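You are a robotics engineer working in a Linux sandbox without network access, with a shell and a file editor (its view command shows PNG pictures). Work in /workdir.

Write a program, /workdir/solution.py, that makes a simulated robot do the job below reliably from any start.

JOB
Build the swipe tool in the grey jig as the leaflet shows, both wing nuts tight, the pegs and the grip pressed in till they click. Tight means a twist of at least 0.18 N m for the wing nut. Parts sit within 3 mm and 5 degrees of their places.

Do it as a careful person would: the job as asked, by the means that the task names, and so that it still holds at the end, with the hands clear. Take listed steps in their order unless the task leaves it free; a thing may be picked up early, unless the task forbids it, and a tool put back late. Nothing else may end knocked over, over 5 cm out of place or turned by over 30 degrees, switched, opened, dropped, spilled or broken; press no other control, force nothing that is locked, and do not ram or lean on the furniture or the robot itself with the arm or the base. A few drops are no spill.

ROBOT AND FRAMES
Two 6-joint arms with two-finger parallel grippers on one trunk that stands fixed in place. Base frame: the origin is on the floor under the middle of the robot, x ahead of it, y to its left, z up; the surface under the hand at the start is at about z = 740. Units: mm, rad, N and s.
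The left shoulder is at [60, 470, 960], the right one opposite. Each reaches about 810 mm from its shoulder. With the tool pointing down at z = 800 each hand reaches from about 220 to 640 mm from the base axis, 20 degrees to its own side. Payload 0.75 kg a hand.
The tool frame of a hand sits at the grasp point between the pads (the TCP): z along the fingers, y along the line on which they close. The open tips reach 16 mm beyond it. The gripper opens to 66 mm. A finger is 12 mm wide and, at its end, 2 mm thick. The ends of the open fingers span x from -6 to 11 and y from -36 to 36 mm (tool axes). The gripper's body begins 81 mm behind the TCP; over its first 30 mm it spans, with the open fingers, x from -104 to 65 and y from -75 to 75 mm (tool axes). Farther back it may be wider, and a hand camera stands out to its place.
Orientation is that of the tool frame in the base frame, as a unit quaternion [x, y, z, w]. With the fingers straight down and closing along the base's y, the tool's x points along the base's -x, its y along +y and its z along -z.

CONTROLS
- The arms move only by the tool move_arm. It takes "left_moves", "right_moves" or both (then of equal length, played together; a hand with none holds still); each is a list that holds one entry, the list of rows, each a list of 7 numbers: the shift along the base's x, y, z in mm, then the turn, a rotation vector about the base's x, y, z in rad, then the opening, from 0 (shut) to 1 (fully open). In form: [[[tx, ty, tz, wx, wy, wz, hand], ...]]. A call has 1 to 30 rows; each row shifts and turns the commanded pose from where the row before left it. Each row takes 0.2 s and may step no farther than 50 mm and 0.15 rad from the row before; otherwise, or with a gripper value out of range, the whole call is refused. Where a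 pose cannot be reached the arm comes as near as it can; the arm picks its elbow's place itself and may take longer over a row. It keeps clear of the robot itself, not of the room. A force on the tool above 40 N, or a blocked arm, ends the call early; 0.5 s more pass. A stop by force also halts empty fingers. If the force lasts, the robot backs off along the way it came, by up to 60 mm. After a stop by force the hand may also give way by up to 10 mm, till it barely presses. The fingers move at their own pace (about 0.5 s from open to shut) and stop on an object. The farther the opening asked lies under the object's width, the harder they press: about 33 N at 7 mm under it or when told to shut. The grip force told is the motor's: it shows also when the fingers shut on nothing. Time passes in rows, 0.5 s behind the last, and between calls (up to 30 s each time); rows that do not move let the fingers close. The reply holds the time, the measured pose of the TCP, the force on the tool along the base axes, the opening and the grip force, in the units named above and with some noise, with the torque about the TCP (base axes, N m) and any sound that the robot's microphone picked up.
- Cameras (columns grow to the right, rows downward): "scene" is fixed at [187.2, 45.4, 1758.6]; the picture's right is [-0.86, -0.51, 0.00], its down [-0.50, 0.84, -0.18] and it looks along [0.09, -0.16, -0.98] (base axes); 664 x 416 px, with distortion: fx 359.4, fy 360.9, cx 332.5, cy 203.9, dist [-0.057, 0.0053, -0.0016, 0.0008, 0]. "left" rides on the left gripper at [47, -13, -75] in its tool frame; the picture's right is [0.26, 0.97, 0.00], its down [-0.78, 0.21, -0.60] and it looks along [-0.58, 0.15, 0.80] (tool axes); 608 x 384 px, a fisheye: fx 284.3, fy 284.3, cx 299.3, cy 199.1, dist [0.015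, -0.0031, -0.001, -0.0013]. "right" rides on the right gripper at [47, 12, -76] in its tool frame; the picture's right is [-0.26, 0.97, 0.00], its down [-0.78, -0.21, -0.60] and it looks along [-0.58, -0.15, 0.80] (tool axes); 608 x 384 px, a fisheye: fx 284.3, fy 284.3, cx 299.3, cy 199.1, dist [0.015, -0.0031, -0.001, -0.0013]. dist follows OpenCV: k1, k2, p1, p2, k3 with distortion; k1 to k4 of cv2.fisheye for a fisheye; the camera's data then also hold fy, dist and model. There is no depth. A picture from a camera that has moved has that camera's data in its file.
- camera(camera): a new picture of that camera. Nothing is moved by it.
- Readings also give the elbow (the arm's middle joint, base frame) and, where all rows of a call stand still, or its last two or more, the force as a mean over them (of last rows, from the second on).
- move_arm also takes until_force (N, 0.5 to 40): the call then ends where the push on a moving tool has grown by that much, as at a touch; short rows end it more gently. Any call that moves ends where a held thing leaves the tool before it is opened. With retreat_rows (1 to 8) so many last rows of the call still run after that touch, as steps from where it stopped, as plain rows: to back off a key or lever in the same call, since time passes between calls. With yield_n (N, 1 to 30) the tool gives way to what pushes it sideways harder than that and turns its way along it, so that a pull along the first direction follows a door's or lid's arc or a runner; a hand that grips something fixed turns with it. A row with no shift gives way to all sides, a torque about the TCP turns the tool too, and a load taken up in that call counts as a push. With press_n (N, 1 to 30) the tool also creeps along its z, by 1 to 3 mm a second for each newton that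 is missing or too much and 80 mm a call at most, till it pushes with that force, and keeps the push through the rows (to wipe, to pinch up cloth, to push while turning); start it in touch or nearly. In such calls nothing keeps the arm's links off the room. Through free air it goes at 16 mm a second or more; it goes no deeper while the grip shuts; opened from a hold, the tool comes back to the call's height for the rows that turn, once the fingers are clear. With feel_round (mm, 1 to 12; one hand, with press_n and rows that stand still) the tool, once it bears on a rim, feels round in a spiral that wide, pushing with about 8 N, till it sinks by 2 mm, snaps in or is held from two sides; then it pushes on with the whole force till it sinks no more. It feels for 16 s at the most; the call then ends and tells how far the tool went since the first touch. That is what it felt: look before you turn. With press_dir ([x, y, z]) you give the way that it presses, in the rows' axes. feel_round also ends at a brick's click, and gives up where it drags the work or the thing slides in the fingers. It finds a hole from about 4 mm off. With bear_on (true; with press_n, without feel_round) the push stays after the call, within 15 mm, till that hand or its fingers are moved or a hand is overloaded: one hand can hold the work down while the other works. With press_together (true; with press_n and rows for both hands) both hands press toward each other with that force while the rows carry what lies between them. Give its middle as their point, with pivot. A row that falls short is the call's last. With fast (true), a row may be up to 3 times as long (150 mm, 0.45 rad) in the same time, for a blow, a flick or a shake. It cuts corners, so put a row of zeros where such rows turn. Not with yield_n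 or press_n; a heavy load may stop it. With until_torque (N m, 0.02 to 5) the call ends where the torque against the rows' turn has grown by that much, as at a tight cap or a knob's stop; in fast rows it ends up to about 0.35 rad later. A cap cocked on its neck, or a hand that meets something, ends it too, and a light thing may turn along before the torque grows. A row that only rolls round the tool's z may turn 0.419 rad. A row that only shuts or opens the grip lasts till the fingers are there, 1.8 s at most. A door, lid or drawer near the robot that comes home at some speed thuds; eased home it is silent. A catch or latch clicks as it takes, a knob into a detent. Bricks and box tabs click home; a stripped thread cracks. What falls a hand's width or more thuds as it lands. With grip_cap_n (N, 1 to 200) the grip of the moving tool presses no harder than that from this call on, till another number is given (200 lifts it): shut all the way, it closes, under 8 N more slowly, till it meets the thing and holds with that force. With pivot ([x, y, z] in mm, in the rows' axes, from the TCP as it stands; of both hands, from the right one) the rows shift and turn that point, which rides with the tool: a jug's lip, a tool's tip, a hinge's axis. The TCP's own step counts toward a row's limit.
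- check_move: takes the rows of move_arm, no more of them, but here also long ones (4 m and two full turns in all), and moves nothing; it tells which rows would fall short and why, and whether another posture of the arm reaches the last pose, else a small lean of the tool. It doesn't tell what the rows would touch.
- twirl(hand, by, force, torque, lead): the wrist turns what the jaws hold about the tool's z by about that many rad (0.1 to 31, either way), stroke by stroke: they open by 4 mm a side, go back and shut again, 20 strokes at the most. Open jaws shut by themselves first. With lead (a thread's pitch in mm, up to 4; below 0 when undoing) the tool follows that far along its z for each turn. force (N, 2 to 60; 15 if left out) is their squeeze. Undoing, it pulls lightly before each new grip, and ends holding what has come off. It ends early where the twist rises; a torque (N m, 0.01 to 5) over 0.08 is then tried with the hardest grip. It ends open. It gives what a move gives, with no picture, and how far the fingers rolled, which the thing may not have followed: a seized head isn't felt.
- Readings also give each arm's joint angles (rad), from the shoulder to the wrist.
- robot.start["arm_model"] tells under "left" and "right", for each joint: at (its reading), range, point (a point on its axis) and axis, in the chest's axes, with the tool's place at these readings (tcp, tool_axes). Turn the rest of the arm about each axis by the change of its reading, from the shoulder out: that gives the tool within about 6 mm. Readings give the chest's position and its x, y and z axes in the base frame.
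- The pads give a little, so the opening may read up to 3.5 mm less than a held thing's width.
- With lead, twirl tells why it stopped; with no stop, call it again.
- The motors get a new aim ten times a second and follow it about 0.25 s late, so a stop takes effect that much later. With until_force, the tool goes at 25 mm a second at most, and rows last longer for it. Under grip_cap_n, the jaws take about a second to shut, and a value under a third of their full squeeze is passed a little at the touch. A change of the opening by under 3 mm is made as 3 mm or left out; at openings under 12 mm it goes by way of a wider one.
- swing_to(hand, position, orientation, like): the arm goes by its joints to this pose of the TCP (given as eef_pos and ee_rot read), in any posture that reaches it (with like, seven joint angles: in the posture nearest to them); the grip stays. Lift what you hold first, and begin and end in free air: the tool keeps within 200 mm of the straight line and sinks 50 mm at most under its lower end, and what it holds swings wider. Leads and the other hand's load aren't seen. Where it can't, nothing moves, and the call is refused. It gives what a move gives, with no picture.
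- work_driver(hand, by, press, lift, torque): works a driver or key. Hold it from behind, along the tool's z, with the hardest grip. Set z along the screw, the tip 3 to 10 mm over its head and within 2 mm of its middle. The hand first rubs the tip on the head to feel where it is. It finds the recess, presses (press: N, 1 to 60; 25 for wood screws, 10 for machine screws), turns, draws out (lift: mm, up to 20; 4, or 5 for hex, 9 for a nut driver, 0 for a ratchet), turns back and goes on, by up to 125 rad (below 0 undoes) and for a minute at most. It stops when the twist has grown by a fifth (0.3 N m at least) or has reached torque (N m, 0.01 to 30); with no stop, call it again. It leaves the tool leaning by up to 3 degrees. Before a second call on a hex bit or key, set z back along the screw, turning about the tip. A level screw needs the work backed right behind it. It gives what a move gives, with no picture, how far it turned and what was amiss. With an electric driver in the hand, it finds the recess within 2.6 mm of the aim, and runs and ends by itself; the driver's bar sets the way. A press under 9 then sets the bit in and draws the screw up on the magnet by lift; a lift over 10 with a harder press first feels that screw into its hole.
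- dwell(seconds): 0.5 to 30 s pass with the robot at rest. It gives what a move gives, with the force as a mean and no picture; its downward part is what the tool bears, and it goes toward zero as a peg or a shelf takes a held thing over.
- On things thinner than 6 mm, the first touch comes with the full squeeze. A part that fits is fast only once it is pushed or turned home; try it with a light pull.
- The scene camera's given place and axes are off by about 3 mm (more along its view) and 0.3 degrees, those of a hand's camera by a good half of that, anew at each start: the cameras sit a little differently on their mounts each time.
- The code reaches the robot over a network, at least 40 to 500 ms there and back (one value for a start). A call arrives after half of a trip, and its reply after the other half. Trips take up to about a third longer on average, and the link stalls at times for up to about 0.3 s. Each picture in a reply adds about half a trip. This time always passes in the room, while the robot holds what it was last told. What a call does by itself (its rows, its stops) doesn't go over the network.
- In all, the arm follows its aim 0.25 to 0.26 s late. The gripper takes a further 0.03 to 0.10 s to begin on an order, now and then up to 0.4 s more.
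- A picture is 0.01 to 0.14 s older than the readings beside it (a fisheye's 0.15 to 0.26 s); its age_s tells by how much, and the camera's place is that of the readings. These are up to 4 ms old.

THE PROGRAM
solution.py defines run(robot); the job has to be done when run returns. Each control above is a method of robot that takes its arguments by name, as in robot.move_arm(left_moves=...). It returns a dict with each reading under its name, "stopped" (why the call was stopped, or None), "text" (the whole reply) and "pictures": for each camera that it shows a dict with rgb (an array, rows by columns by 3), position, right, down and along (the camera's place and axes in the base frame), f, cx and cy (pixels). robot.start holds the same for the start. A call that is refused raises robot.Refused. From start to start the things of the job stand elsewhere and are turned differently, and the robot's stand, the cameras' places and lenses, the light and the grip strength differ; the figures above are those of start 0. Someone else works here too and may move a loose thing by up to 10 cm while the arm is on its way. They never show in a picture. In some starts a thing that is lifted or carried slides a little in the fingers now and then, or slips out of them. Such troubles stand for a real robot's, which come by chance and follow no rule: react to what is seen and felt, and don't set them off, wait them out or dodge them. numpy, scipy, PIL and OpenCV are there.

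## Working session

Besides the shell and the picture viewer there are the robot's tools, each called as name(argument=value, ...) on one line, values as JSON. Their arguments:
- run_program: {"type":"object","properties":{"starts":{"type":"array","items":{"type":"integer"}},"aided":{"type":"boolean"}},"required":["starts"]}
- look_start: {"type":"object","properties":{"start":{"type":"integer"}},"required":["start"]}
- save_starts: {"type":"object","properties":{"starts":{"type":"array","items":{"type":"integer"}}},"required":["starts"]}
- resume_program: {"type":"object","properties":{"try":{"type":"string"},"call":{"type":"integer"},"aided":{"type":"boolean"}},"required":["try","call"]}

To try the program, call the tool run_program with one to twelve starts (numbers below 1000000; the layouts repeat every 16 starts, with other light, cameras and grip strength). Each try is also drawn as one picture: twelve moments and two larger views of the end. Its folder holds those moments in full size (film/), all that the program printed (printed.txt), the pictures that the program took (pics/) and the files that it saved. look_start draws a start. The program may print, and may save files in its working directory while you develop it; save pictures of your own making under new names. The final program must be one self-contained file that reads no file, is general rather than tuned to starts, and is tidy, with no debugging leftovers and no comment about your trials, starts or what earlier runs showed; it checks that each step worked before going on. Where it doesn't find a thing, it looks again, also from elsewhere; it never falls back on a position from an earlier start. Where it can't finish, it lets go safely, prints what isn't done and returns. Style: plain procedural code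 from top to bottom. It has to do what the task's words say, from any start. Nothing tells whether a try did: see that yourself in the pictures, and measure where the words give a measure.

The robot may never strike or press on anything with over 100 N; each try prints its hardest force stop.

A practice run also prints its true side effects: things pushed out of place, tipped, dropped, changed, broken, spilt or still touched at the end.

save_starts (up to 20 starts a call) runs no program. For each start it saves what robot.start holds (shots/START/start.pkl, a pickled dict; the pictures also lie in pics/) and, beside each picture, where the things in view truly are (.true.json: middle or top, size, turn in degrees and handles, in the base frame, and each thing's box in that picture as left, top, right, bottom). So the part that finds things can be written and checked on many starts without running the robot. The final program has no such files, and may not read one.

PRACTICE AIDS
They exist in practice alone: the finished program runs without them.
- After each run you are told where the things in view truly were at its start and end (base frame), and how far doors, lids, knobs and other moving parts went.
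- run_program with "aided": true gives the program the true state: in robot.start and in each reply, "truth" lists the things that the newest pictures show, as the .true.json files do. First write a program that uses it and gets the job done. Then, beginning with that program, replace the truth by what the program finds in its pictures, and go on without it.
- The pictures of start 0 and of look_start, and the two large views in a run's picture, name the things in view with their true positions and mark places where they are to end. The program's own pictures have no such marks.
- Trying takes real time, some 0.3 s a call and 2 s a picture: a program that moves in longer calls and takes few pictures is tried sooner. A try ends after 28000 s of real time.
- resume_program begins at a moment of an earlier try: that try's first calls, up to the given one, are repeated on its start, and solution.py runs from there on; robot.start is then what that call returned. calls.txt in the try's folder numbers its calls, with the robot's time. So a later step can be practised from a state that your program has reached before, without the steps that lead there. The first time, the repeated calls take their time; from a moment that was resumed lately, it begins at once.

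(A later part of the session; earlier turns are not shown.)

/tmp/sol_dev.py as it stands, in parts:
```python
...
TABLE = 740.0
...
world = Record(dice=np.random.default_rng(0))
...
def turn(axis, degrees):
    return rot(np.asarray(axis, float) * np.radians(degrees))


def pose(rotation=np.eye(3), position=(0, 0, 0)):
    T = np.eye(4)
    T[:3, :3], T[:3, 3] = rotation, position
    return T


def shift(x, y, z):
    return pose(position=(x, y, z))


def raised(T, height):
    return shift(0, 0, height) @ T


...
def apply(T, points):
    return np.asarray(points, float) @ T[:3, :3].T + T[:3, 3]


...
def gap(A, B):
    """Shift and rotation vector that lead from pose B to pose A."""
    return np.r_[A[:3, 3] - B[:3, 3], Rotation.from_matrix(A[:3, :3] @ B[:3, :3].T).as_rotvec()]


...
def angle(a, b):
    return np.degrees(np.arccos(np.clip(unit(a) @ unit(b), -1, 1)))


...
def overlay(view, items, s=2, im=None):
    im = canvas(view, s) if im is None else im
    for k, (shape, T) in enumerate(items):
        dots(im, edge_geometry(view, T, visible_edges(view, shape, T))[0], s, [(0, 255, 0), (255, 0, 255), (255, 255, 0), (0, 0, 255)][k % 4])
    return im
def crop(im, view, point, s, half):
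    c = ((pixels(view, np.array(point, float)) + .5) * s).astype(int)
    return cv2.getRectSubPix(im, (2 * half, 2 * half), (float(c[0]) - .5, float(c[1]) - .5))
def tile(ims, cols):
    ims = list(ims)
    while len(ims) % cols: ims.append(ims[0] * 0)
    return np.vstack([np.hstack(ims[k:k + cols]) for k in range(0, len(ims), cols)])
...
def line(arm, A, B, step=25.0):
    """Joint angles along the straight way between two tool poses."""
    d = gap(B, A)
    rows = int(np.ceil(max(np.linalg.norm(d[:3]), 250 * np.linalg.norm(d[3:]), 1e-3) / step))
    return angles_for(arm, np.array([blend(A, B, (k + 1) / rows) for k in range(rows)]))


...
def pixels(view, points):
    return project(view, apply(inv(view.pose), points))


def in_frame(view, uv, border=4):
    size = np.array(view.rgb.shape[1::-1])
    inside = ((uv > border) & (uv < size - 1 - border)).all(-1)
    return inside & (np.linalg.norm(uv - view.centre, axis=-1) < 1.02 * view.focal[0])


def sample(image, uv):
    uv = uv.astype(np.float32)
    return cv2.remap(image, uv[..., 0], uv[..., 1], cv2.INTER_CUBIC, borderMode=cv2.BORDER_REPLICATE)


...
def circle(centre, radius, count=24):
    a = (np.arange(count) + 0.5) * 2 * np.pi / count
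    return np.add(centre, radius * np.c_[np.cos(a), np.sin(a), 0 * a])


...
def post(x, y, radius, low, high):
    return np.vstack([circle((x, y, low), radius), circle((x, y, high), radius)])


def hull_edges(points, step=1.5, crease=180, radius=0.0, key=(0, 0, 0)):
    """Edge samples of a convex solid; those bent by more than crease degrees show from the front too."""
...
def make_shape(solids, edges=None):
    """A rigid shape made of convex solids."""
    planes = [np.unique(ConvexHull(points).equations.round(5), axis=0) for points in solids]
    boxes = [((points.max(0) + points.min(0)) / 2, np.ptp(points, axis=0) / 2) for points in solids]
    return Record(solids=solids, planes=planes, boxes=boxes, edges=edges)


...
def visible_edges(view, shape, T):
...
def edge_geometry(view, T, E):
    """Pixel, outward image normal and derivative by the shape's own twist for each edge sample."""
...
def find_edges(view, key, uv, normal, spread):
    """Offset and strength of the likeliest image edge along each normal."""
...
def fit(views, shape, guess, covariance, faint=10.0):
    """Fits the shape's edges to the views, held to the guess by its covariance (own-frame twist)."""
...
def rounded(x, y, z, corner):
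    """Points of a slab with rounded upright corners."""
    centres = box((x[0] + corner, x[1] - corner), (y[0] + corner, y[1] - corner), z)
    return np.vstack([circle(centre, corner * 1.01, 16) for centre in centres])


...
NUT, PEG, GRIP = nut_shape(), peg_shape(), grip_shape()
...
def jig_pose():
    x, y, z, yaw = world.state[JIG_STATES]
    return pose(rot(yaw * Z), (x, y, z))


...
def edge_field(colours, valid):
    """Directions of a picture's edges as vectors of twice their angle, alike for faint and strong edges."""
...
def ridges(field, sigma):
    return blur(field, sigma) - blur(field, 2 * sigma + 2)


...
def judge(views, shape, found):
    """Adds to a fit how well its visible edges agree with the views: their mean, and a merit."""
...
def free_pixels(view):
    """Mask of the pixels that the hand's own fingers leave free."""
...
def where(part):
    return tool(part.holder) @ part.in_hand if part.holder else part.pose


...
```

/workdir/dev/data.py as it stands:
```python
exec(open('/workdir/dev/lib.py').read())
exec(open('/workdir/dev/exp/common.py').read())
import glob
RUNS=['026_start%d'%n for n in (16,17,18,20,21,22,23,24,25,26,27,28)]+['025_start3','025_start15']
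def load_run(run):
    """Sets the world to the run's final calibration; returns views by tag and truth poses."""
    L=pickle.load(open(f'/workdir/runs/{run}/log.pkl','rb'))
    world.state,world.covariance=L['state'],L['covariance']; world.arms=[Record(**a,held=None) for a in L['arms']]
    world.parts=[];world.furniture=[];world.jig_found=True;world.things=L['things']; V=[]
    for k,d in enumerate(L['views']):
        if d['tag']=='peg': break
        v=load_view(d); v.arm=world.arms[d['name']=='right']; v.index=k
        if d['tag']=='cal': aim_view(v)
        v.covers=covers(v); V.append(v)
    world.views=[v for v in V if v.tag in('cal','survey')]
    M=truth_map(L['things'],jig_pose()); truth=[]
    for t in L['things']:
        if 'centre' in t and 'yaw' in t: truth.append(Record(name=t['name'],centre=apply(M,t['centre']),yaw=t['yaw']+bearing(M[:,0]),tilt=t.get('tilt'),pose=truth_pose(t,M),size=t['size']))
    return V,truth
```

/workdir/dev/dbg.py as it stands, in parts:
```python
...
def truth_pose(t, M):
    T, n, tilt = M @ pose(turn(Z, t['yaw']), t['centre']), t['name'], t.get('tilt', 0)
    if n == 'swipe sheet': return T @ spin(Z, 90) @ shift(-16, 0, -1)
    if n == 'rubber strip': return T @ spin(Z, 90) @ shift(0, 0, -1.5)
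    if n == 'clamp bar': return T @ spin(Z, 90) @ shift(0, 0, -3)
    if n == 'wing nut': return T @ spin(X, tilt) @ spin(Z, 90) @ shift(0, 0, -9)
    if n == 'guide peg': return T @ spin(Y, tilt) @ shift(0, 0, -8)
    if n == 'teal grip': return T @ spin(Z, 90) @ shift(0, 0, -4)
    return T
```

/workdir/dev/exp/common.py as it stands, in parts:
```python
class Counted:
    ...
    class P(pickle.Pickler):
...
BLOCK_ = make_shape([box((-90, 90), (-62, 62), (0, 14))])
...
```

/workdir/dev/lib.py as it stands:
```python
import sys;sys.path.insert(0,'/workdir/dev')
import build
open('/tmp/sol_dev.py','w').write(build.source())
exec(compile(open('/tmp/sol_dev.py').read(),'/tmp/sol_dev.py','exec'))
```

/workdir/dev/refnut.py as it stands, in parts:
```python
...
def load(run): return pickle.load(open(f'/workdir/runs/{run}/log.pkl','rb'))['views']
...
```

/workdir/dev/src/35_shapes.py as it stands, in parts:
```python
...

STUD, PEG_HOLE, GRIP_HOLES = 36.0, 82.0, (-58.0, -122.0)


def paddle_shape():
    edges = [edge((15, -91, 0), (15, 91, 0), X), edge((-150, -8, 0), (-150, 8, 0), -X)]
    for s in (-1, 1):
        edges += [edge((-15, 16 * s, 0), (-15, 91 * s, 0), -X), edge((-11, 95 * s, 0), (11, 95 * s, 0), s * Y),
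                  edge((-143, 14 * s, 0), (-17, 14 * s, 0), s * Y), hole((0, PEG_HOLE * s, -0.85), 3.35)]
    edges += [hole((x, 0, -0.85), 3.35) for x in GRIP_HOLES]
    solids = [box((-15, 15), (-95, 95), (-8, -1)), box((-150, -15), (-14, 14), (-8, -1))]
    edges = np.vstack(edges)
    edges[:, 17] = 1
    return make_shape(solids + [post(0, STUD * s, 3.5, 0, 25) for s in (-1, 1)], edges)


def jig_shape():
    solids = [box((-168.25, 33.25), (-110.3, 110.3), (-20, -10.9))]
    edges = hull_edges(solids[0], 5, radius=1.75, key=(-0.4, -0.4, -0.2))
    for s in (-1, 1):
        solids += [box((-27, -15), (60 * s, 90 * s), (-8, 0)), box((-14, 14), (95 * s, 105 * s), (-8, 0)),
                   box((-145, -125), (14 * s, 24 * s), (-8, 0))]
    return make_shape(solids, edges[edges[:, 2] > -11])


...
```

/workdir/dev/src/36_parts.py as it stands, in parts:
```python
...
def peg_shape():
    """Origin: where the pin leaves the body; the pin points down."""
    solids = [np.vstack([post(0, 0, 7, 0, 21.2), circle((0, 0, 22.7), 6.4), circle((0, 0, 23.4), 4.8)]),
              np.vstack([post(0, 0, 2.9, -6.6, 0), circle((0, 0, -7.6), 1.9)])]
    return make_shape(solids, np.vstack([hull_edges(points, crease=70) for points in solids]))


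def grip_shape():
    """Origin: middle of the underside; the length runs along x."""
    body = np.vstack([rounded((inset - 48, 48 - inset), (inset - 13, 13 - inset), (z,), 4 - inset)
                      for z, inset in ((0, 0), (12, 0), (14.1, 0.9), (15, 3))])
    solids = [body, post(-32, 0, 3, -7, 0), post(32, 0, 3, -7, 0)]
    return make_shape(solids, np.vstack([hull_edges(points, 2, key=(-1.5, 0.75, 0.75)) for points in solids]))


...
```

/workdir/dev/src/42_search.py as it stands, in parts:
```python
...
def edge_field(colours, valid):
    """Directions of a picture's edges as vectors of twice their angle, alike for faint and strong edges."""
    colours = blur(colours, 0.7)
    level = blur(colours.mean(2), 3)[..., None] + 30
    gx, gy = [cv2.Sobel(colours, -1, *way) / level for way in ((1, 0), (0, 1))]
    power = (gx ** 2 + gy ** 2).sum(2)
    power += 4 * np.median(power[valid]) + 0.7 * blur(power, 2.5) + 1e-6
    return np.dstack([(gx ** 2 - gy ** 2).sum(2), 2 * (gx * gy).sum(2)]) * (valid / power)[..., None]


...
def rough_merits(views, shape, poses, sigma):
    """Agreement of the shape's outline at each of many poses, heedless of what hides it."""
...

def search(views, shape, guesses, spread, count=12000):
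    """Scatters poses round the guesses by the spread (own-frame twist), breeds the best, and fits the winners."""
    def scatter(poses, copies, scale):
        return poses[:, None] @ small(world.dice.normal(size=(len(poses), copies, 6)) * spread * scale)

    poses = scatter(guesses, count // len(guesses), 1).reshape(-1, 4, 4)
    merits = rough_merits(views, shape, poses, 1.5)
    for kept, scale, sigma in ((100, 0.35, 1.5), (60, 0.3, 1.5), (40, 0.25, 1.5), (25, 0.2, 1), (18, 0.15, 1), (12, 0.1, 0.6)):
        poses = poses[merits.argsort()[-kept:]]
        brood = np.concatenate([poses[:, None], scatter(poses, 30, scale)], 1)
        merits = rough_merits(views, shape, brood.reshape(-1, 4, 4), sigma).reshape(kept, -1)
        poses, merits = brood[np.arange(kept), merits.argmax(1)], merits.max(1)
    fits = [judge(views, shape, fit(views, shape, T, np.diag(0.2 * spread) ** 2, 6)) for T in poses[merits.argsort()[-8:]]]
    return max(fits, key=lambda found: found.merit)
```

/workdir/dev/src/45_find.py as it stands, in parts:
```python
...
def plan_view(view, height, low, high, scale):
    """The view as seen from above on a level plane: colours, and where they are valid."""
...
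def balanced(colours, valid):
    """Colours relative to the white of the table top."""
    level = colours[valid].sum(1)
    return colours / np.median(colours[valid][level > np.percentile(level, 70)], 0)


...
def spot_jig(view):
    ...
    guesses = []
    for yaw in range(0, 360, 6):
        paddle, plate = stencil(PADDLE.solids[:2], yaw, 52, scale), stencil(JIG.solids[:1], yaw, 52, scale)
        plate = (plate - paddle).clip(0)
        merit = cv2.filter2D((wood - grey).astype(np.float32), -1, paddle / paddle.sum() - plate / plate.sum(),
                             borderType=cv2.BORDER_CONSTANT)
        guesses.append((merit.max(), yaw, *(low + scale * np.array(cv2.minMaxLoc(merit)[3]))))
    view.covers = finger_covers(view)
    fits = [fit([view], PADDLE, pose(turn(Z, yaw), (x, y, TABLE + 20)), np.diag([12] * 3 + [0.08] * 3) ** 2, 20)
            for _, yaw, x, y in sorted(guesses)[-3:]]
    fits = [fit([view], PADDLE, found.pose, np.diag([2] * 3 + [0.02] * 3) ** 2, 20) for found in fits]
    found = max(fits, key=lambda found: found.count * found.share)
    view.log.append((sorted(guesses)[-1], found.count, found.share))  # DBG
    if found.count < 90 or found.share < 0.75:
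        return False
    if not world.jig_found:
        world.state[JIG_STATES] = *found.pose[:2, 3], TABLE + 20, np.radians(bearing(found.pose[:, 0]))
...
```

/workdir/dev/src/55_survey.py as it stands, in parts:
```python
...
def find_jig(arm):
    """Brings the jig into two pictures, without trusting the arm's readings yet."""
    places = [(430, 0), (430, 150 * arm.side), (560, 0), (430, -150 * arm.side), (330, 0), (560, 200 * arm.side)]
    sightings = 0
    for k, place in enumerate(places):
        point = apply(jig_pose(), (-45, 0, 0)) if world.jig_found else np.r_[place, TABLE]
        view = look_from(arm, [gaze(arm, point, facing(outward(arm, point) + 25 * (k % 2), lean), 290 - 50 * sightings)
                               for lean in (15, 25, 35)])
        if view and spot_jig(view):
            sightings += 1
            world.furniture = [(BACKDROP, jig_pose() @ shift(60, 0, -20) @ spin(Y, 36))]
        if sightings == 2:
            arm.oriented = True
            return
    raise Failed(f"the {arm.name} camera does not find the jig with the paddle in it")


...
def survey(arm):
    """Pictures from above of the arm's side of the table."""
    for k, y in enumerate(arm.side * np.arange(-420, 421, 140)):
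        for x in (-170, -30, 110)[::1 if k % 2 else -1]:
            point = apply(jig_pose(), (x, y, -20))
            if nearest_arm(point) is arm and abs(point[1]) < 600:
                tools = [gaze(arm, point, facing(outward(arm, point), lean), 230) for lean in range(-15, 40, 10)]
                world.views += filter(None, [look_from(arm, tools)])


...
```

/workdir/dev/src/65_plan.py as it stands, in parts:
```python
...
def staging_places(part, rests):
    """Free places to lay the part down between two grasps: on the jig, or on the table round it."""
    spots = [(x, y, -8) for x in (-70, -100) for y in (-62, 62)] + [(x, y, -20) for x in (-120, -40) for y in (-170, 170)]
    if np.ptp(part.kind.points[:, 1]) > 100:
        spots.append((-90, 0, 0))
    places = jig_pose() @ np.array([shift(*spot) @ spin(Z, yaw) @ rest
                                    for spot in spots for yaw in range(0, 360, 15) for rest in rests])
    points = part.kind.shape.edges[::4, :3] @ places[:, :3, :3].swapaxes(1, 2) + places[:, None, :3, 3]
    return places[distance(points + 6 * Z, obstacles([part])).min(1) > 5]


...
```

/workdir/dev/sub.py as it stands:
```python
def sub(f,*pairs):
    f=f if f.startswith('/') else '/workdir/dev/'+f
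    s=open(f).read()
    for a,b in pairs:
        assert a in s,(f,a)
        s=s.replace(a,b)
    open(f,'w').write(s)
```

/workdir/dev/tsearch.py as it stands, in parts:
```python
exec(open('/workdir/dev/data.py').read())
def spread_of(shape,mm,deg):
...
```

```bash
cd /workdir/dev; python3 - <<'E'
from sub import sub
sub('src/42_search.py',('rough_merits(views, shape, poses, SCHED[0][2])','rough_merits(views, shape, poses, 1.5)'),
('in SCHED:','in ((100, 0.35, 1.5), (60, 0.3, 1.5), (40, 0.25, 1.5), (25, 0.2, 1), (18, 0.15, 1), (12, 0.1, 0.6)):'),
('\nFLOOR, LOCAL = 6, 0.5\nSCHED=((60, 0.45, 3), (45, 0.35, 3), (35, 0.3, 1.5), (25, 0.2, 1.5), (18, 0.15, 1.5), (12, 0.1, 0.6))',''),
('FLOOR * np','4 * np'),('LOCAL * blur','0.7 * blur'),('count=4000','count=12000'))
E
(python3 tsearch.py "teal grip" "[:12]" > /tmp/a.txt 2>&1 &  python3 tsearch.py "guide peg" "[:12]" > /tmp/b.txt 2>&1; wait); cat /tmp/a.txt
cat > refshape.py <<'E'
exec(open('/workdir/dev/data.py').read())
which=sys.argv[1]; found=pickle.load(open(f'/tmp/found_{which}.pkl','rb')); groups=[]; last=None
for (run,c),(idx,T) in found.items():
    if which=='peg' and run[-2:] in('18','26','20'): continue
    if run!=last: V,truth=load_run(run); last=run
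    groups.append([[v for v in V if v.index in idx],T])
del V; world.views=[]
if which=='peg':
    groups=groups[::2]; p=dict(r=7,h=23.4,ri=2.2,rp=2.9,lp=7.6,cp=1.,bi=.1)
    def shape(p):
        k=p['ri']; body=np.vstack([circle((0,0,0),p['r']-abs(p['bi'])),post(0,0,p['r'],abs(p['bi']),p['h']-k),circle((0,0,p['h']-.29*k),p['r']-.29*k),circle((0,0,p['h']),p['r']-k)])
        solids=[body,np.vstack([post(0,0,p['rp'],p['cp']-p['lp'],0),circle((0,0,-p['lp']),p['rp']-p['cp'])])]
        return make_shape(solids,np.vstack([hull_edges(s,crease=70) for s in solids]))
else:
    p=dict(L=48,W=13,H=15,c=4,k=3,b=.3,rp=3,lp=7)
    def shape(p):
        k,b=p['k'],abs(p['b']); body=np.vstack([rounded((i-p['L'],p['L']-i),(i-p['W'],p['W']-i),(z,),max(.3,p['c']-i)) for z,i in((0,b),(.29*b,.29*b),(b,0),(p['H']-k,0),(p['H']-.29*k,.29*k),(p['H'],k))])
        solids=[body,post(-32,0,p['rp'],-p['lp'],0),post(32,0,p['rp'],-p['lp'],0)]
        return make_shape(solids,np.vstack([hull_edges(s,2,key=(-1.5,.75,.75)) for s in solids]))
def cost(p,update=False):
    S=shape(p); c=n=0
    for g in groups:
        f=fit(g[0],S,g[1],np.diag([.7,.7,.7,.03,.03,.03])**2,6)
        if update: g[1]=f.pose
        for v in g[0]:
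            E=visible_edges(v,S,f.pose); uv,nn,_=edge_geometry(v,f.pose,E); o,s=find_edges(v,E[:,17:],uv,nn,1.0)
            c+=np.where(s>2,1-np.exp(-o**2/1.2),.8).sum(); n+=len(o)
    return c/n
best=cost(p,True); print(len(groups),best)
for step in (.7,.5,.3,.2,.12):
    best=cost(p,True)
    for k in p:
        for s in (-step,step):
            q=dict(p); q[k]+=s; c=cost(q)
            if c<best: best,p=c,q; break
    print(round(best,3),{k:round(v,2) for k,v in p.items()},flush=True)
print(np.array([g[1][2,3] for g in groups]).round(1))
E
(python3 refshape.py peg > /tmp/a.txt 2>&1 &  python3 refshape.py grip > /tmp/b.txt 2>&1; wait); cat /tmp/a.txt /tmp/b.txt
```

```text
16 3 tilt 0 23.5 err [ 2.2 -0.2 -2.2] yaw -0.2 n 297 share 0.73 match 0.25 merit 5.0 3.0s
17 3 tilt 0 0.9 err [ 0.5 -0.5 -1.3] yaw -0.4 n 327 share 0.82 match 0.23 merit 4.6 2.9s
18 3 tilt 34 31.6 err [ 1.2 -1.1  0.1] yaw 0.2 n 329 share 0.81 match 0.29 merit 5.8 3.0s
20 3 tilt 0 0.8 err [-0.   0.2 -1.1] yaw 0.3 n 318 share 0.81 match 0.22 merit 4.4 2.8s
21 3 tilt 0 0.4 err [ 0.6 -0.9 -1.7] yaw 0.5 n 298 share 0.74 match 0.21 merit 4.3 2.5s
22 3 tilt 0 31.2 err [ 1.7 -0.3  0.6] yaw -0.5 n 278 share 0.73 match 0.23 merit 4.5 2.9s
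23 3 tilt 0 7.0 err [ 0.9  0.6 -2.2] yaw -0.3 n 241 share 0.59 match 0.18 merit 3.7 3.0s
24 3 tilt 34 40.1 err [ 2.3 -0.  -1.6] yaw 0.8 n 304 share 0.64 match 0.20 merit 4.4 2.8s
25 3 tilt 0 24.5 err [ 2.5  0.7 -1.8] yaw -0.2 n 316 share 0.80 match 0.24 merit 4.8 3.1s
26 3 tilt 0 12.6 err [ 0.4  0.9 -2.1] yaw 0.3 n 325 share 0.80 match 0.24 merit 5.0 2.9s
27 3 tilt 5 14.8 err [ 1.8 -0.1 -0.8] yaw -1.5 n 299 share 0.73 match 0.24 merit 4.7 3.4s
28 3 tilt 5 5.7 err [ 0.4  0.2 -2. ] yaw 0.6 n 305 share 0.75 match 0.21 merit 4.2 2.8s
9 0.24497958248138244
0.23 {'r': 7, 'h': 24.1, 'ri': 2.9, 'rp': 2.9, 'lp': 7.6, 'cp': 1.0, 'bi': 0.1}
0.23 {'r': 7, 'h': 24.1, 'ri': 2.9, 'rp': 2.9, 'lp': 7.6, 'cp': 1.0, 'bi': 0.1}
0.227 {'r': 7, 'h': 24.1, 'ri': 2.9, 'rp': 2.9, 'lp': 7.3, 'cp': 1.0, 'bi': 0.1}
0.226 {'r': 7, 'h': 24.1, 'ri': 2.7, 'rp': 2.9, 'lp': 7.3, 'cp': 1.0, 'bi': 0.1}
0.224 {'r': 7, 'h': 24.1, 'ri': 2.58, 'rp': 2.9, 'lp': 7.3, 'cp': 1.0, 'bi': -0.02}
[753.1 745.7 746.1 745.9 745.9 746.1 745.6 746.  745.7]
12 0.27832766534547493
0.276 {'L': 48, 'W': 13, 'H': 15.7, 'c': 4.7, 'k': 3, 'b': 0.3, 'rp': 2.3, 'lp': 7}
0.274 {'L': 48, 'W': 13, 'H': 15.7, 'c': 4.7, 'k': 2.5, 'b': 0.3, 'rp': 1.8, 'lp': 7}
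0.268 {'L': 48, 'W': 13, 'H': 15.4, 'c': 4.4, 'k': 2.5, 'b': 0.0, 'rp': 1.5, 'lp': 7.3}
0.266 {'L': 48, 'W': 13, 'H': 15.4, 'c': 4.2, 'k': 2.5, 'b': 0.0, 'rp': 1.5, 'lp': 7.3}
0.266 {'L': 48, 'W': 13, 'H': 15.4, 'c': 4.2, 'k': 2.5, 'b': 0.0, 'rp': 1.5, 'lp': 7.3}
[744.4 744.9 746.2 745.  744.5 747.9 744.1 744.3 744.9 744.2 747.6 747.4]
```

```bash
cd /workdir/dev; cat > /tmp/t.py <<'E'
exec(open('/workdir/dev/tsearch.py').read().split("if __name__")[0])
ims=[]
for run in ('026_start16','026_start22','026_start25'):
    V,truth=load_run(run); t,vs=list(groups(V,truth,['teal grip']))[0]
    T=raised(t.pose,-1.1); f=judge(vs,GRIP,fit(vs,GRIP,T,np.diag([1,1,.3,.001,.001,.02])**2,6)); print(f.count,f.share,f.merit,gap(f.pose,T),[round(angle(v.pose[:3,3]-t.centre,Z)) for v in vs])
    for v in vs: ims.append(crop(overlay(v,[(GRIP,f.pose)],4),v,apply(f.pose,(25 if ims else -25,0,7)),4,300))
cv2.imwrite('/tmp/m.png',tile(ims[:6],3))
E
rm -f /tmp/m.png; python3 /tmp/t.py
```

```text
292 0.7156862745098039 4.042411158985954 [ 0.55 -0.27 -0.79  0.   -0.   -0.  ] [30, 32, 29]
245 0.6155778894472361 3.233357199941959 [ 0.6   0.17 -0.39  0.    0.   -0.01] [31, 30, 30]
254 0.6446700507614214 3.3770169723490766 [ 0.65  0.12 -0.41 -0.    0.   -0.  ] [31, 50, 51]
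```

View /tmp/m.png

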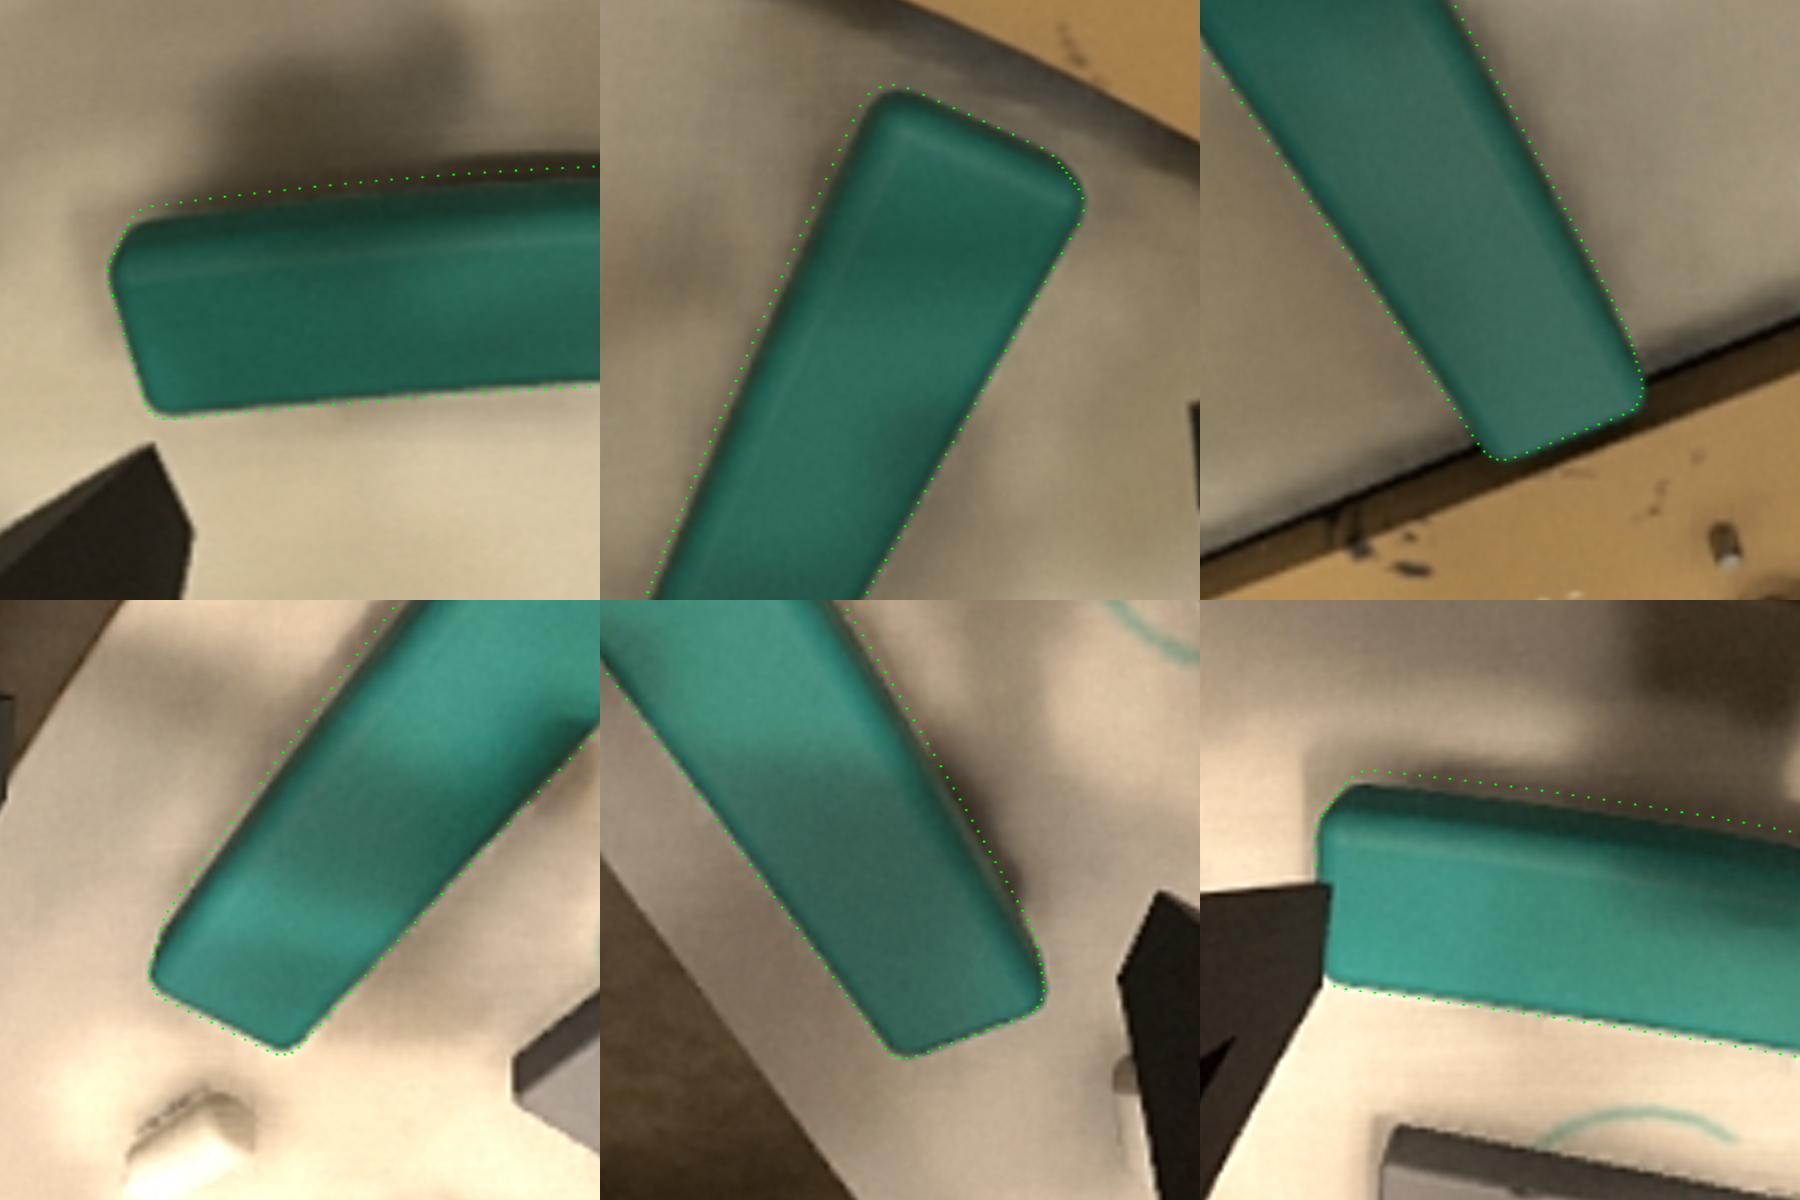

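```bash
cd /workdir/dev; cat > /tmp/t.py <<'E'
exec(open('/workdir/dev/tsearch.py').read().split("if __name__")[0])
G=[]; found=pickle.load(open('/tmp/found_grip.pkl','rb'))
for run in RUNS[:12]:
    V,truth=load_run(run); t,vs=list(groups(V,truth,['teal grip']))[0]
    if t.tilt==0 and len(G)<9: G.append([vs,raised(t.pose,-1.1),np.diag([1,1,.05,.001,.001,.02])**2])
    if t.tilt==34: G.append([vs,[T for (r,c),(i,T) in found.items() if r==run][0],np.diag([1,1,1,.05,.01,.02])**2])
p=dict(L=48,W=13,H=15,z0=.5,c=4,k=4,b=4,rp=3,lp=7)
def shape(p):
    k,b,z0=p['k'],p['b'],p['z0']; body=np.vstack([rounded((i-p['L'],p['L']-i),(i-p['W'],p['W']-i),(z,),max(.3,p['c']-i)) for z,i in((z0,b),(z0+.134*b,.5*b),(z0+.5*b,.134*b),(z0+b,0),(p['H']-k,0),(p['H']-.5*k,.134*k),(p['H']-.134*k,.5*k),(p['H'],k))])
    solids=[body,post(-32,0,p['rp'],-p['lp'],1),post(32,0,p['rp'],-p['lp'],1)]
    return make_shape(solids,np.vstack([hull_edges(s,2,key=(-1.5,.75,.75)) for s in solids]))
def cost(p):
    S=shape(p); c=n=0
    for g in G:
        f=fit(g[0],S,g[1],g[2],6)
        for v in g[0]:
            E=visible_edges(v,S,f.pose); uv,nn,_=edge_geometry(v,f.pose,E); o,s=find_edges(v,E[:,17:],uv,nn,1.0)
            c+=np.where(s>2,1-np.exp(-o**2/1.2),.8).sum(); n+=len(o)
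    return c/n
best=cost(p); print(len(G),best)
for step in (.7,.5,.3,.2):
    for k in p:
        for s in (-step,step):
            q=dict(p); q[k]+=s; c=cost(q)
            if c<best: best,p=c,q; break
    print(round(best,3),{k:round(v,2) for k,v in p.items()},flush=True)
S=shape(p); print(len(S.edges))
for g in G:
    f=fit(g[0],S,g[1],np.diag([1,1,1,.1,.03,.03])**2,6); print(round(angle(f.pose[:3,2],Z),1),round(f.pose[2,3],1),round(f.share,2),end=' | ')
E
python3 /tmp/t.py
```

```text
9 0.18522778336178608
0.174 {'L': 48, 'W': 13, 'H': 15, 'z0': 0.5, 'c': 4, 'k': 4, 'b': 4, 'rp': 2.3, 'lp': 7}
0.174 {'L': 48, 'W': 13, 'H': 15, 'z0': 0.5, 'c': 4, 'k': 4, 'b': 4, 'rp': 2.3, 'lp': 7}
0.173 {'L': 48, 'W': 13, 'H': 15, 'z0': 0.5, 'c': 3.7, 'k': 4, 'b': 4, 'rp': 2.3, 'lp': 7}
0.172 {'L': 48, 'W': 13, 'H': 15, 'z0': 0.5, 'c': 3.9, 'k': 4, 'b': 3.8, 'rp': 2.1, 'lp': 7}
1392
1.7 745.8 0.92 | 1.7 746.2 1.0 | 36.3 747.3 0.78 | 0.6 746.4 0.98 | 1.8 745.9 0.98 | 0.2 745.8 0.89 | 2.6 746.4 0.72 | 35.7 746.0 0.86 | 0.4 746.3 0.95 | 
```

```bash
cd /workdir/dev; python3 - <<'E'
from sub import sub
sub('src/36_parts.py',('''    body = np.vstack([rounded((inset - 48, 48 - inset), (inset - 13, 13 - inset), (z,), 4 - inset)
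                      for z, inset in ((0, 0), (12, 0), (14.1, 0.9), (15, 3))])
    solids = [body, post(-32, 0, 3, -7, 0), post(32, 0, 3, -7, 0)]''','''    body = np.vstack([rounded((inset - 48, 48 - inset), (inset - 13, 13 - inset), (z, 14 - z), 4 - inset)
                      for z, inset in ((-0.1, 3), (1.1, 1.1), (3, 0))])
    solids = [body, post(-32, 0, 2.7, -8, 0), post(32, 0, 2.7, -8, 0)]'''),
('''[np.vstack([post(0, 0, 7, 0, 21.2), circle((0, 0, 22.7), 6.4), circle((0, 0, 23.4), 4.8)]),
              np.vstack([post(0, 0, 2.9, -6.6, 0), circle((0, 0, -7.6), 1.9)])]''','''[np.vstack([post(0, 0, 7, 0, 21.5), circle((0, 0, 23.3), 6.25), circle((0, 0, 24.05), 4.4)]),
              np.vstack([post(0, 0, 2.9, -6.5, 0), circle((0, 0, -7.6), 1.9)])]'''))
sub('src/35_shapes.py',('3.5, 0, 25)','3.5, 0, 24.5)'),('(-20, -10.9)','(-21, -10.9)'),('STUD, PEG_HOLE, GRIP_HOLES = 36.0, 82.0, (-58.0, -122.0)','STUD, PEG_HOLE, GRIP_HOLES = 36.0, 82.0, (-58.0, -122.0)\nSTUD_TOP, PLATE_TOP, JIG_FOOT = 24.5, -9.0, -21.0'),('3.5, 0, 24.5)','3.5, 0, STUD_TOP)'),('(-21, -10.9)','(JIG_FOOT, -10.9)'))
sub('src/45_find.py',('TABLE + 20','TABLE - JIG_FOOT'))
sub('src/55_survey.py',('shift(60, 0, -20)','shift(60, 0, JIG_FOOT)'),('(x, y, -20)','(x, y, JIG_FOOT)'))
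sub('src/65_plan.py',('(x, y, -8)','(x, y, PLATE_TOP)'),('(x, y, -20)','(x, y, JIG_FOOT)'))
sub('dbg.py',('-760)','-761)'),('shift(0, 0, -4)','shift(0, 0, -3)'))
sub('data.py',("    world.parts=[];","    globals()['TABLE']=jig_pose()[2,3]+JIG_FOOT\n    world.parts=[];"))
E
cat > /tmp/t.py <<'E'
exec(open('/workdir/dev/data.py').read())
def overhead(views,height,low,high,scale):
    x,y=np.meshgrid(np.arange(low[0],high[0],scale),np.arange(low[1],high[1],scale)); F=C=0; W=1e-4
    for v in views:
        c,ok=plan_view(v,height,low,high,scale); e=v.pose[:3,3]
        if ok.sum()<500: continue
        w=(ok*(1+((x-e[0])**2+(y-e[1])**2)/(e[2]-height)**2)**-3.).astype(np.float32)[...,None]
        F=F+w*edge_field(c,ok); C=C+w*balanced(c,ok); W=W+w
    return F/(W+.02),C/W
ims=[]
for run in (RUNS[1],RUNS[9]):
    V,truth=load_run(run); J=jig_pose()[:3,3]; low,high=J[:2]+(-260,-480),J[:2]+(330,400); t0=time.time()
    F,C=overhead(world.views,TABLE+7,low,high,1.25); print(time.time()-t0)
    f=ridges(F,.6); hsv=np.dstack([(np.arctan2(f[...,1],f[...,0])/np.pi*90)%180,0*f[...,0]+255,np.linalg.norm(f,axis=2).clip(0,.35)*720]).astype(np.uint8)
    ims+=[cv2.cvtColor(hsv,cv2.COLOR_HSV2BGR)[::-1],(C[::-1,:,::-1]*200).clip(0,255).astype(np.uint8)]
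cv2.imwrite('/tmp/m.png',tile(ims,4))
E
rm -f /tmp/m.png; python3 /tmp/t.py
```

```text
4.0298779010772705
3.7384591102600098
```

View /tmp/m.png

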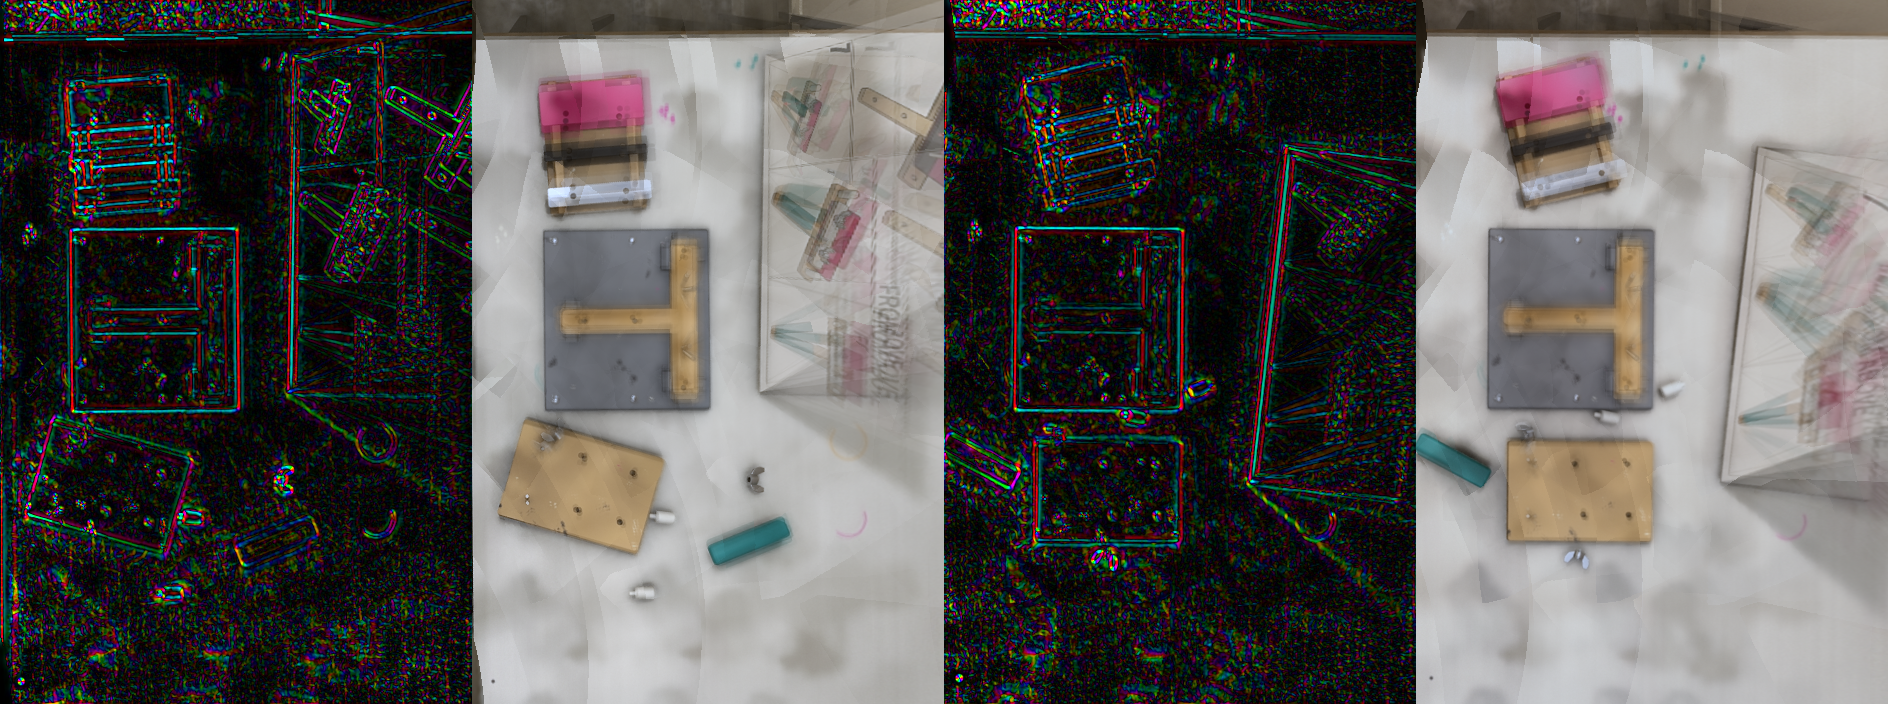

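```bash
cd /workdir/dev; cat > /tmp/t.py <<'E'
exec(open('/workdir/dev/data.py').read())
REST_=make_shape(REST_.solids,np.vstack([hull_edges(s,4,60) for s in REST_.solids])); BLOCK_=make_shape(BLOCK_.solids,hull_edges(BLOCK_.solids[0],4,60))
V,truth=load_run(RUNS[9]); ims=[]
for nm,S,tag in (('strip rest',REST_,'rubber strip'),('parts block',BLOCK_,'wing nut')):
    t=[t for t in truth if t.name==nm][0]; T=pose(turn(Z,t.yaw+90),(*t.centre[:2],TABLE))
    for v in [v for v in V if v.tag==tag][:3 if nm[0]=='s' else 1]: ims.append(overlay(v,[(S,T)],1.55))
cv2.imwrite('/tmp/m.png',tile(ims,2))
E
rm -f /tmp/m.png; python3 /tmp/t.py
```

```text
(no output)
```

View /tmp/m.png

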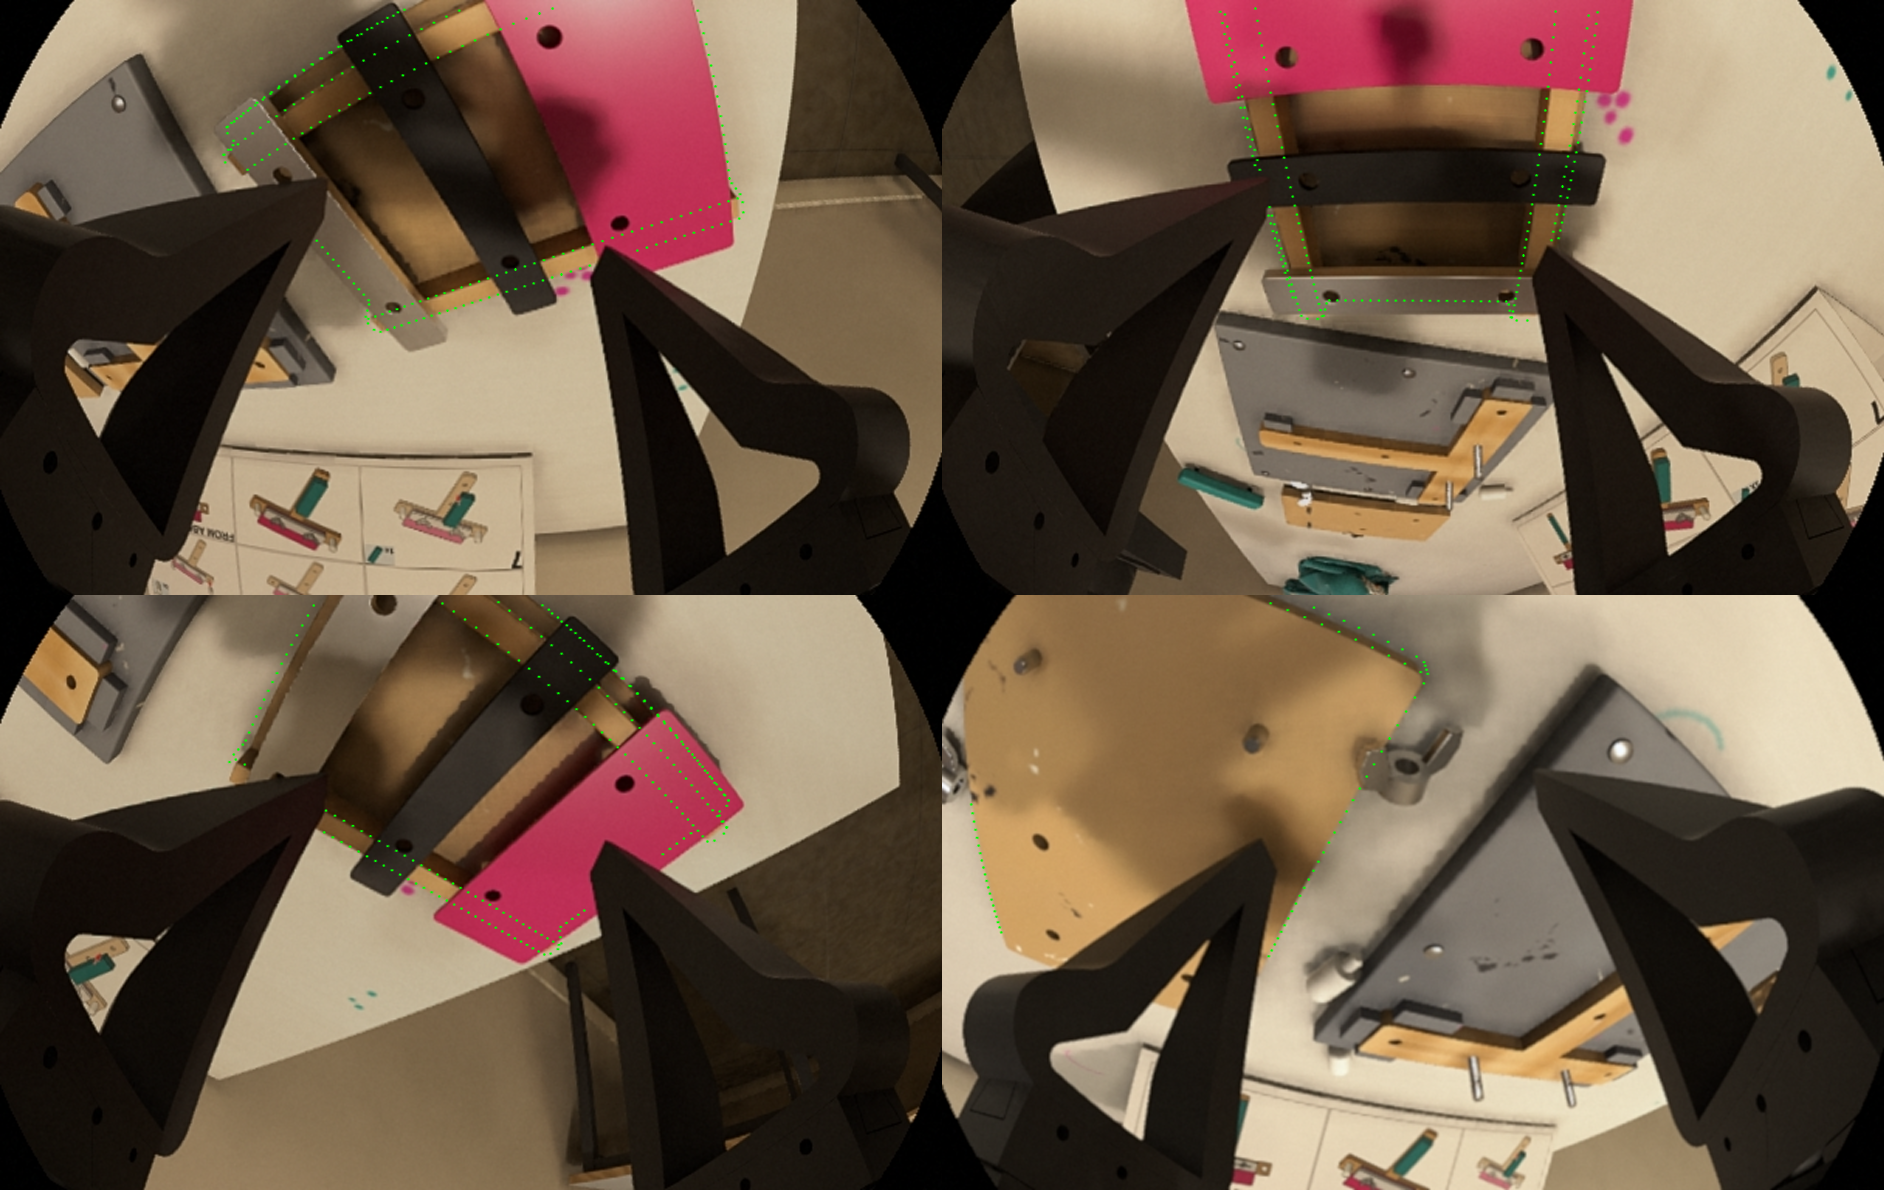

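```bash
cd /workdir/dev; cat > /tmp/t.py <<'E'
exec(open('/workdir/dev/data.py').read())
V,truth=load_run(RUNS[4]); ims=[]
for nm,hs in (('strip rest',(3,20)),('parts block',(14,21))):
    t=[t for t in truth if t.name==nm][0]; T=pose(turn(Z,t.yaw+90),(*t.centre[:2],TABLE))
    for h in hs:
        x,y=np.meshgrid(np.arange(-100,100,.45),np.arange(100,-100,-.45)); P=apply(T,np.stack([x,y,0*x+h],-1)); C=0;W=1e-9
        for v in V:
            uv=pixels(v,P); ok=in_frame(v,uv)&(sample(free_pixels(v).astype(np.float32),uv)>.5); d=np.linalg.norm(P-v.pose[:3,3],axis=-1)
            w=(ok*((v.pose[2,3]-P[...,2])/d)**6/d**3*1e7)[...,None]; C=C+w*sample(v.rgb,uv); W=W+w
        im=np.ascontiguousarray((C/W)[...,::-1].clip(0,255).astype(np.uint8))
        for g in range(-100,100,10):
            k=int(round((g+100)/.45)); L=14 if g%50==0 else 6
            for c in (0,222): cv2.line(im,(k,c),(k,c+L),(255,0,0)); cv2.line(im,(c,k),(c+L,k),(255,0,0))
        ims.append(im)
cv2.imwrite('/tmp/m.png',tile(ims,4))
E
rm -f /tmp/m.png; python3 /tmp/t.py
```

```text
(no output)
```

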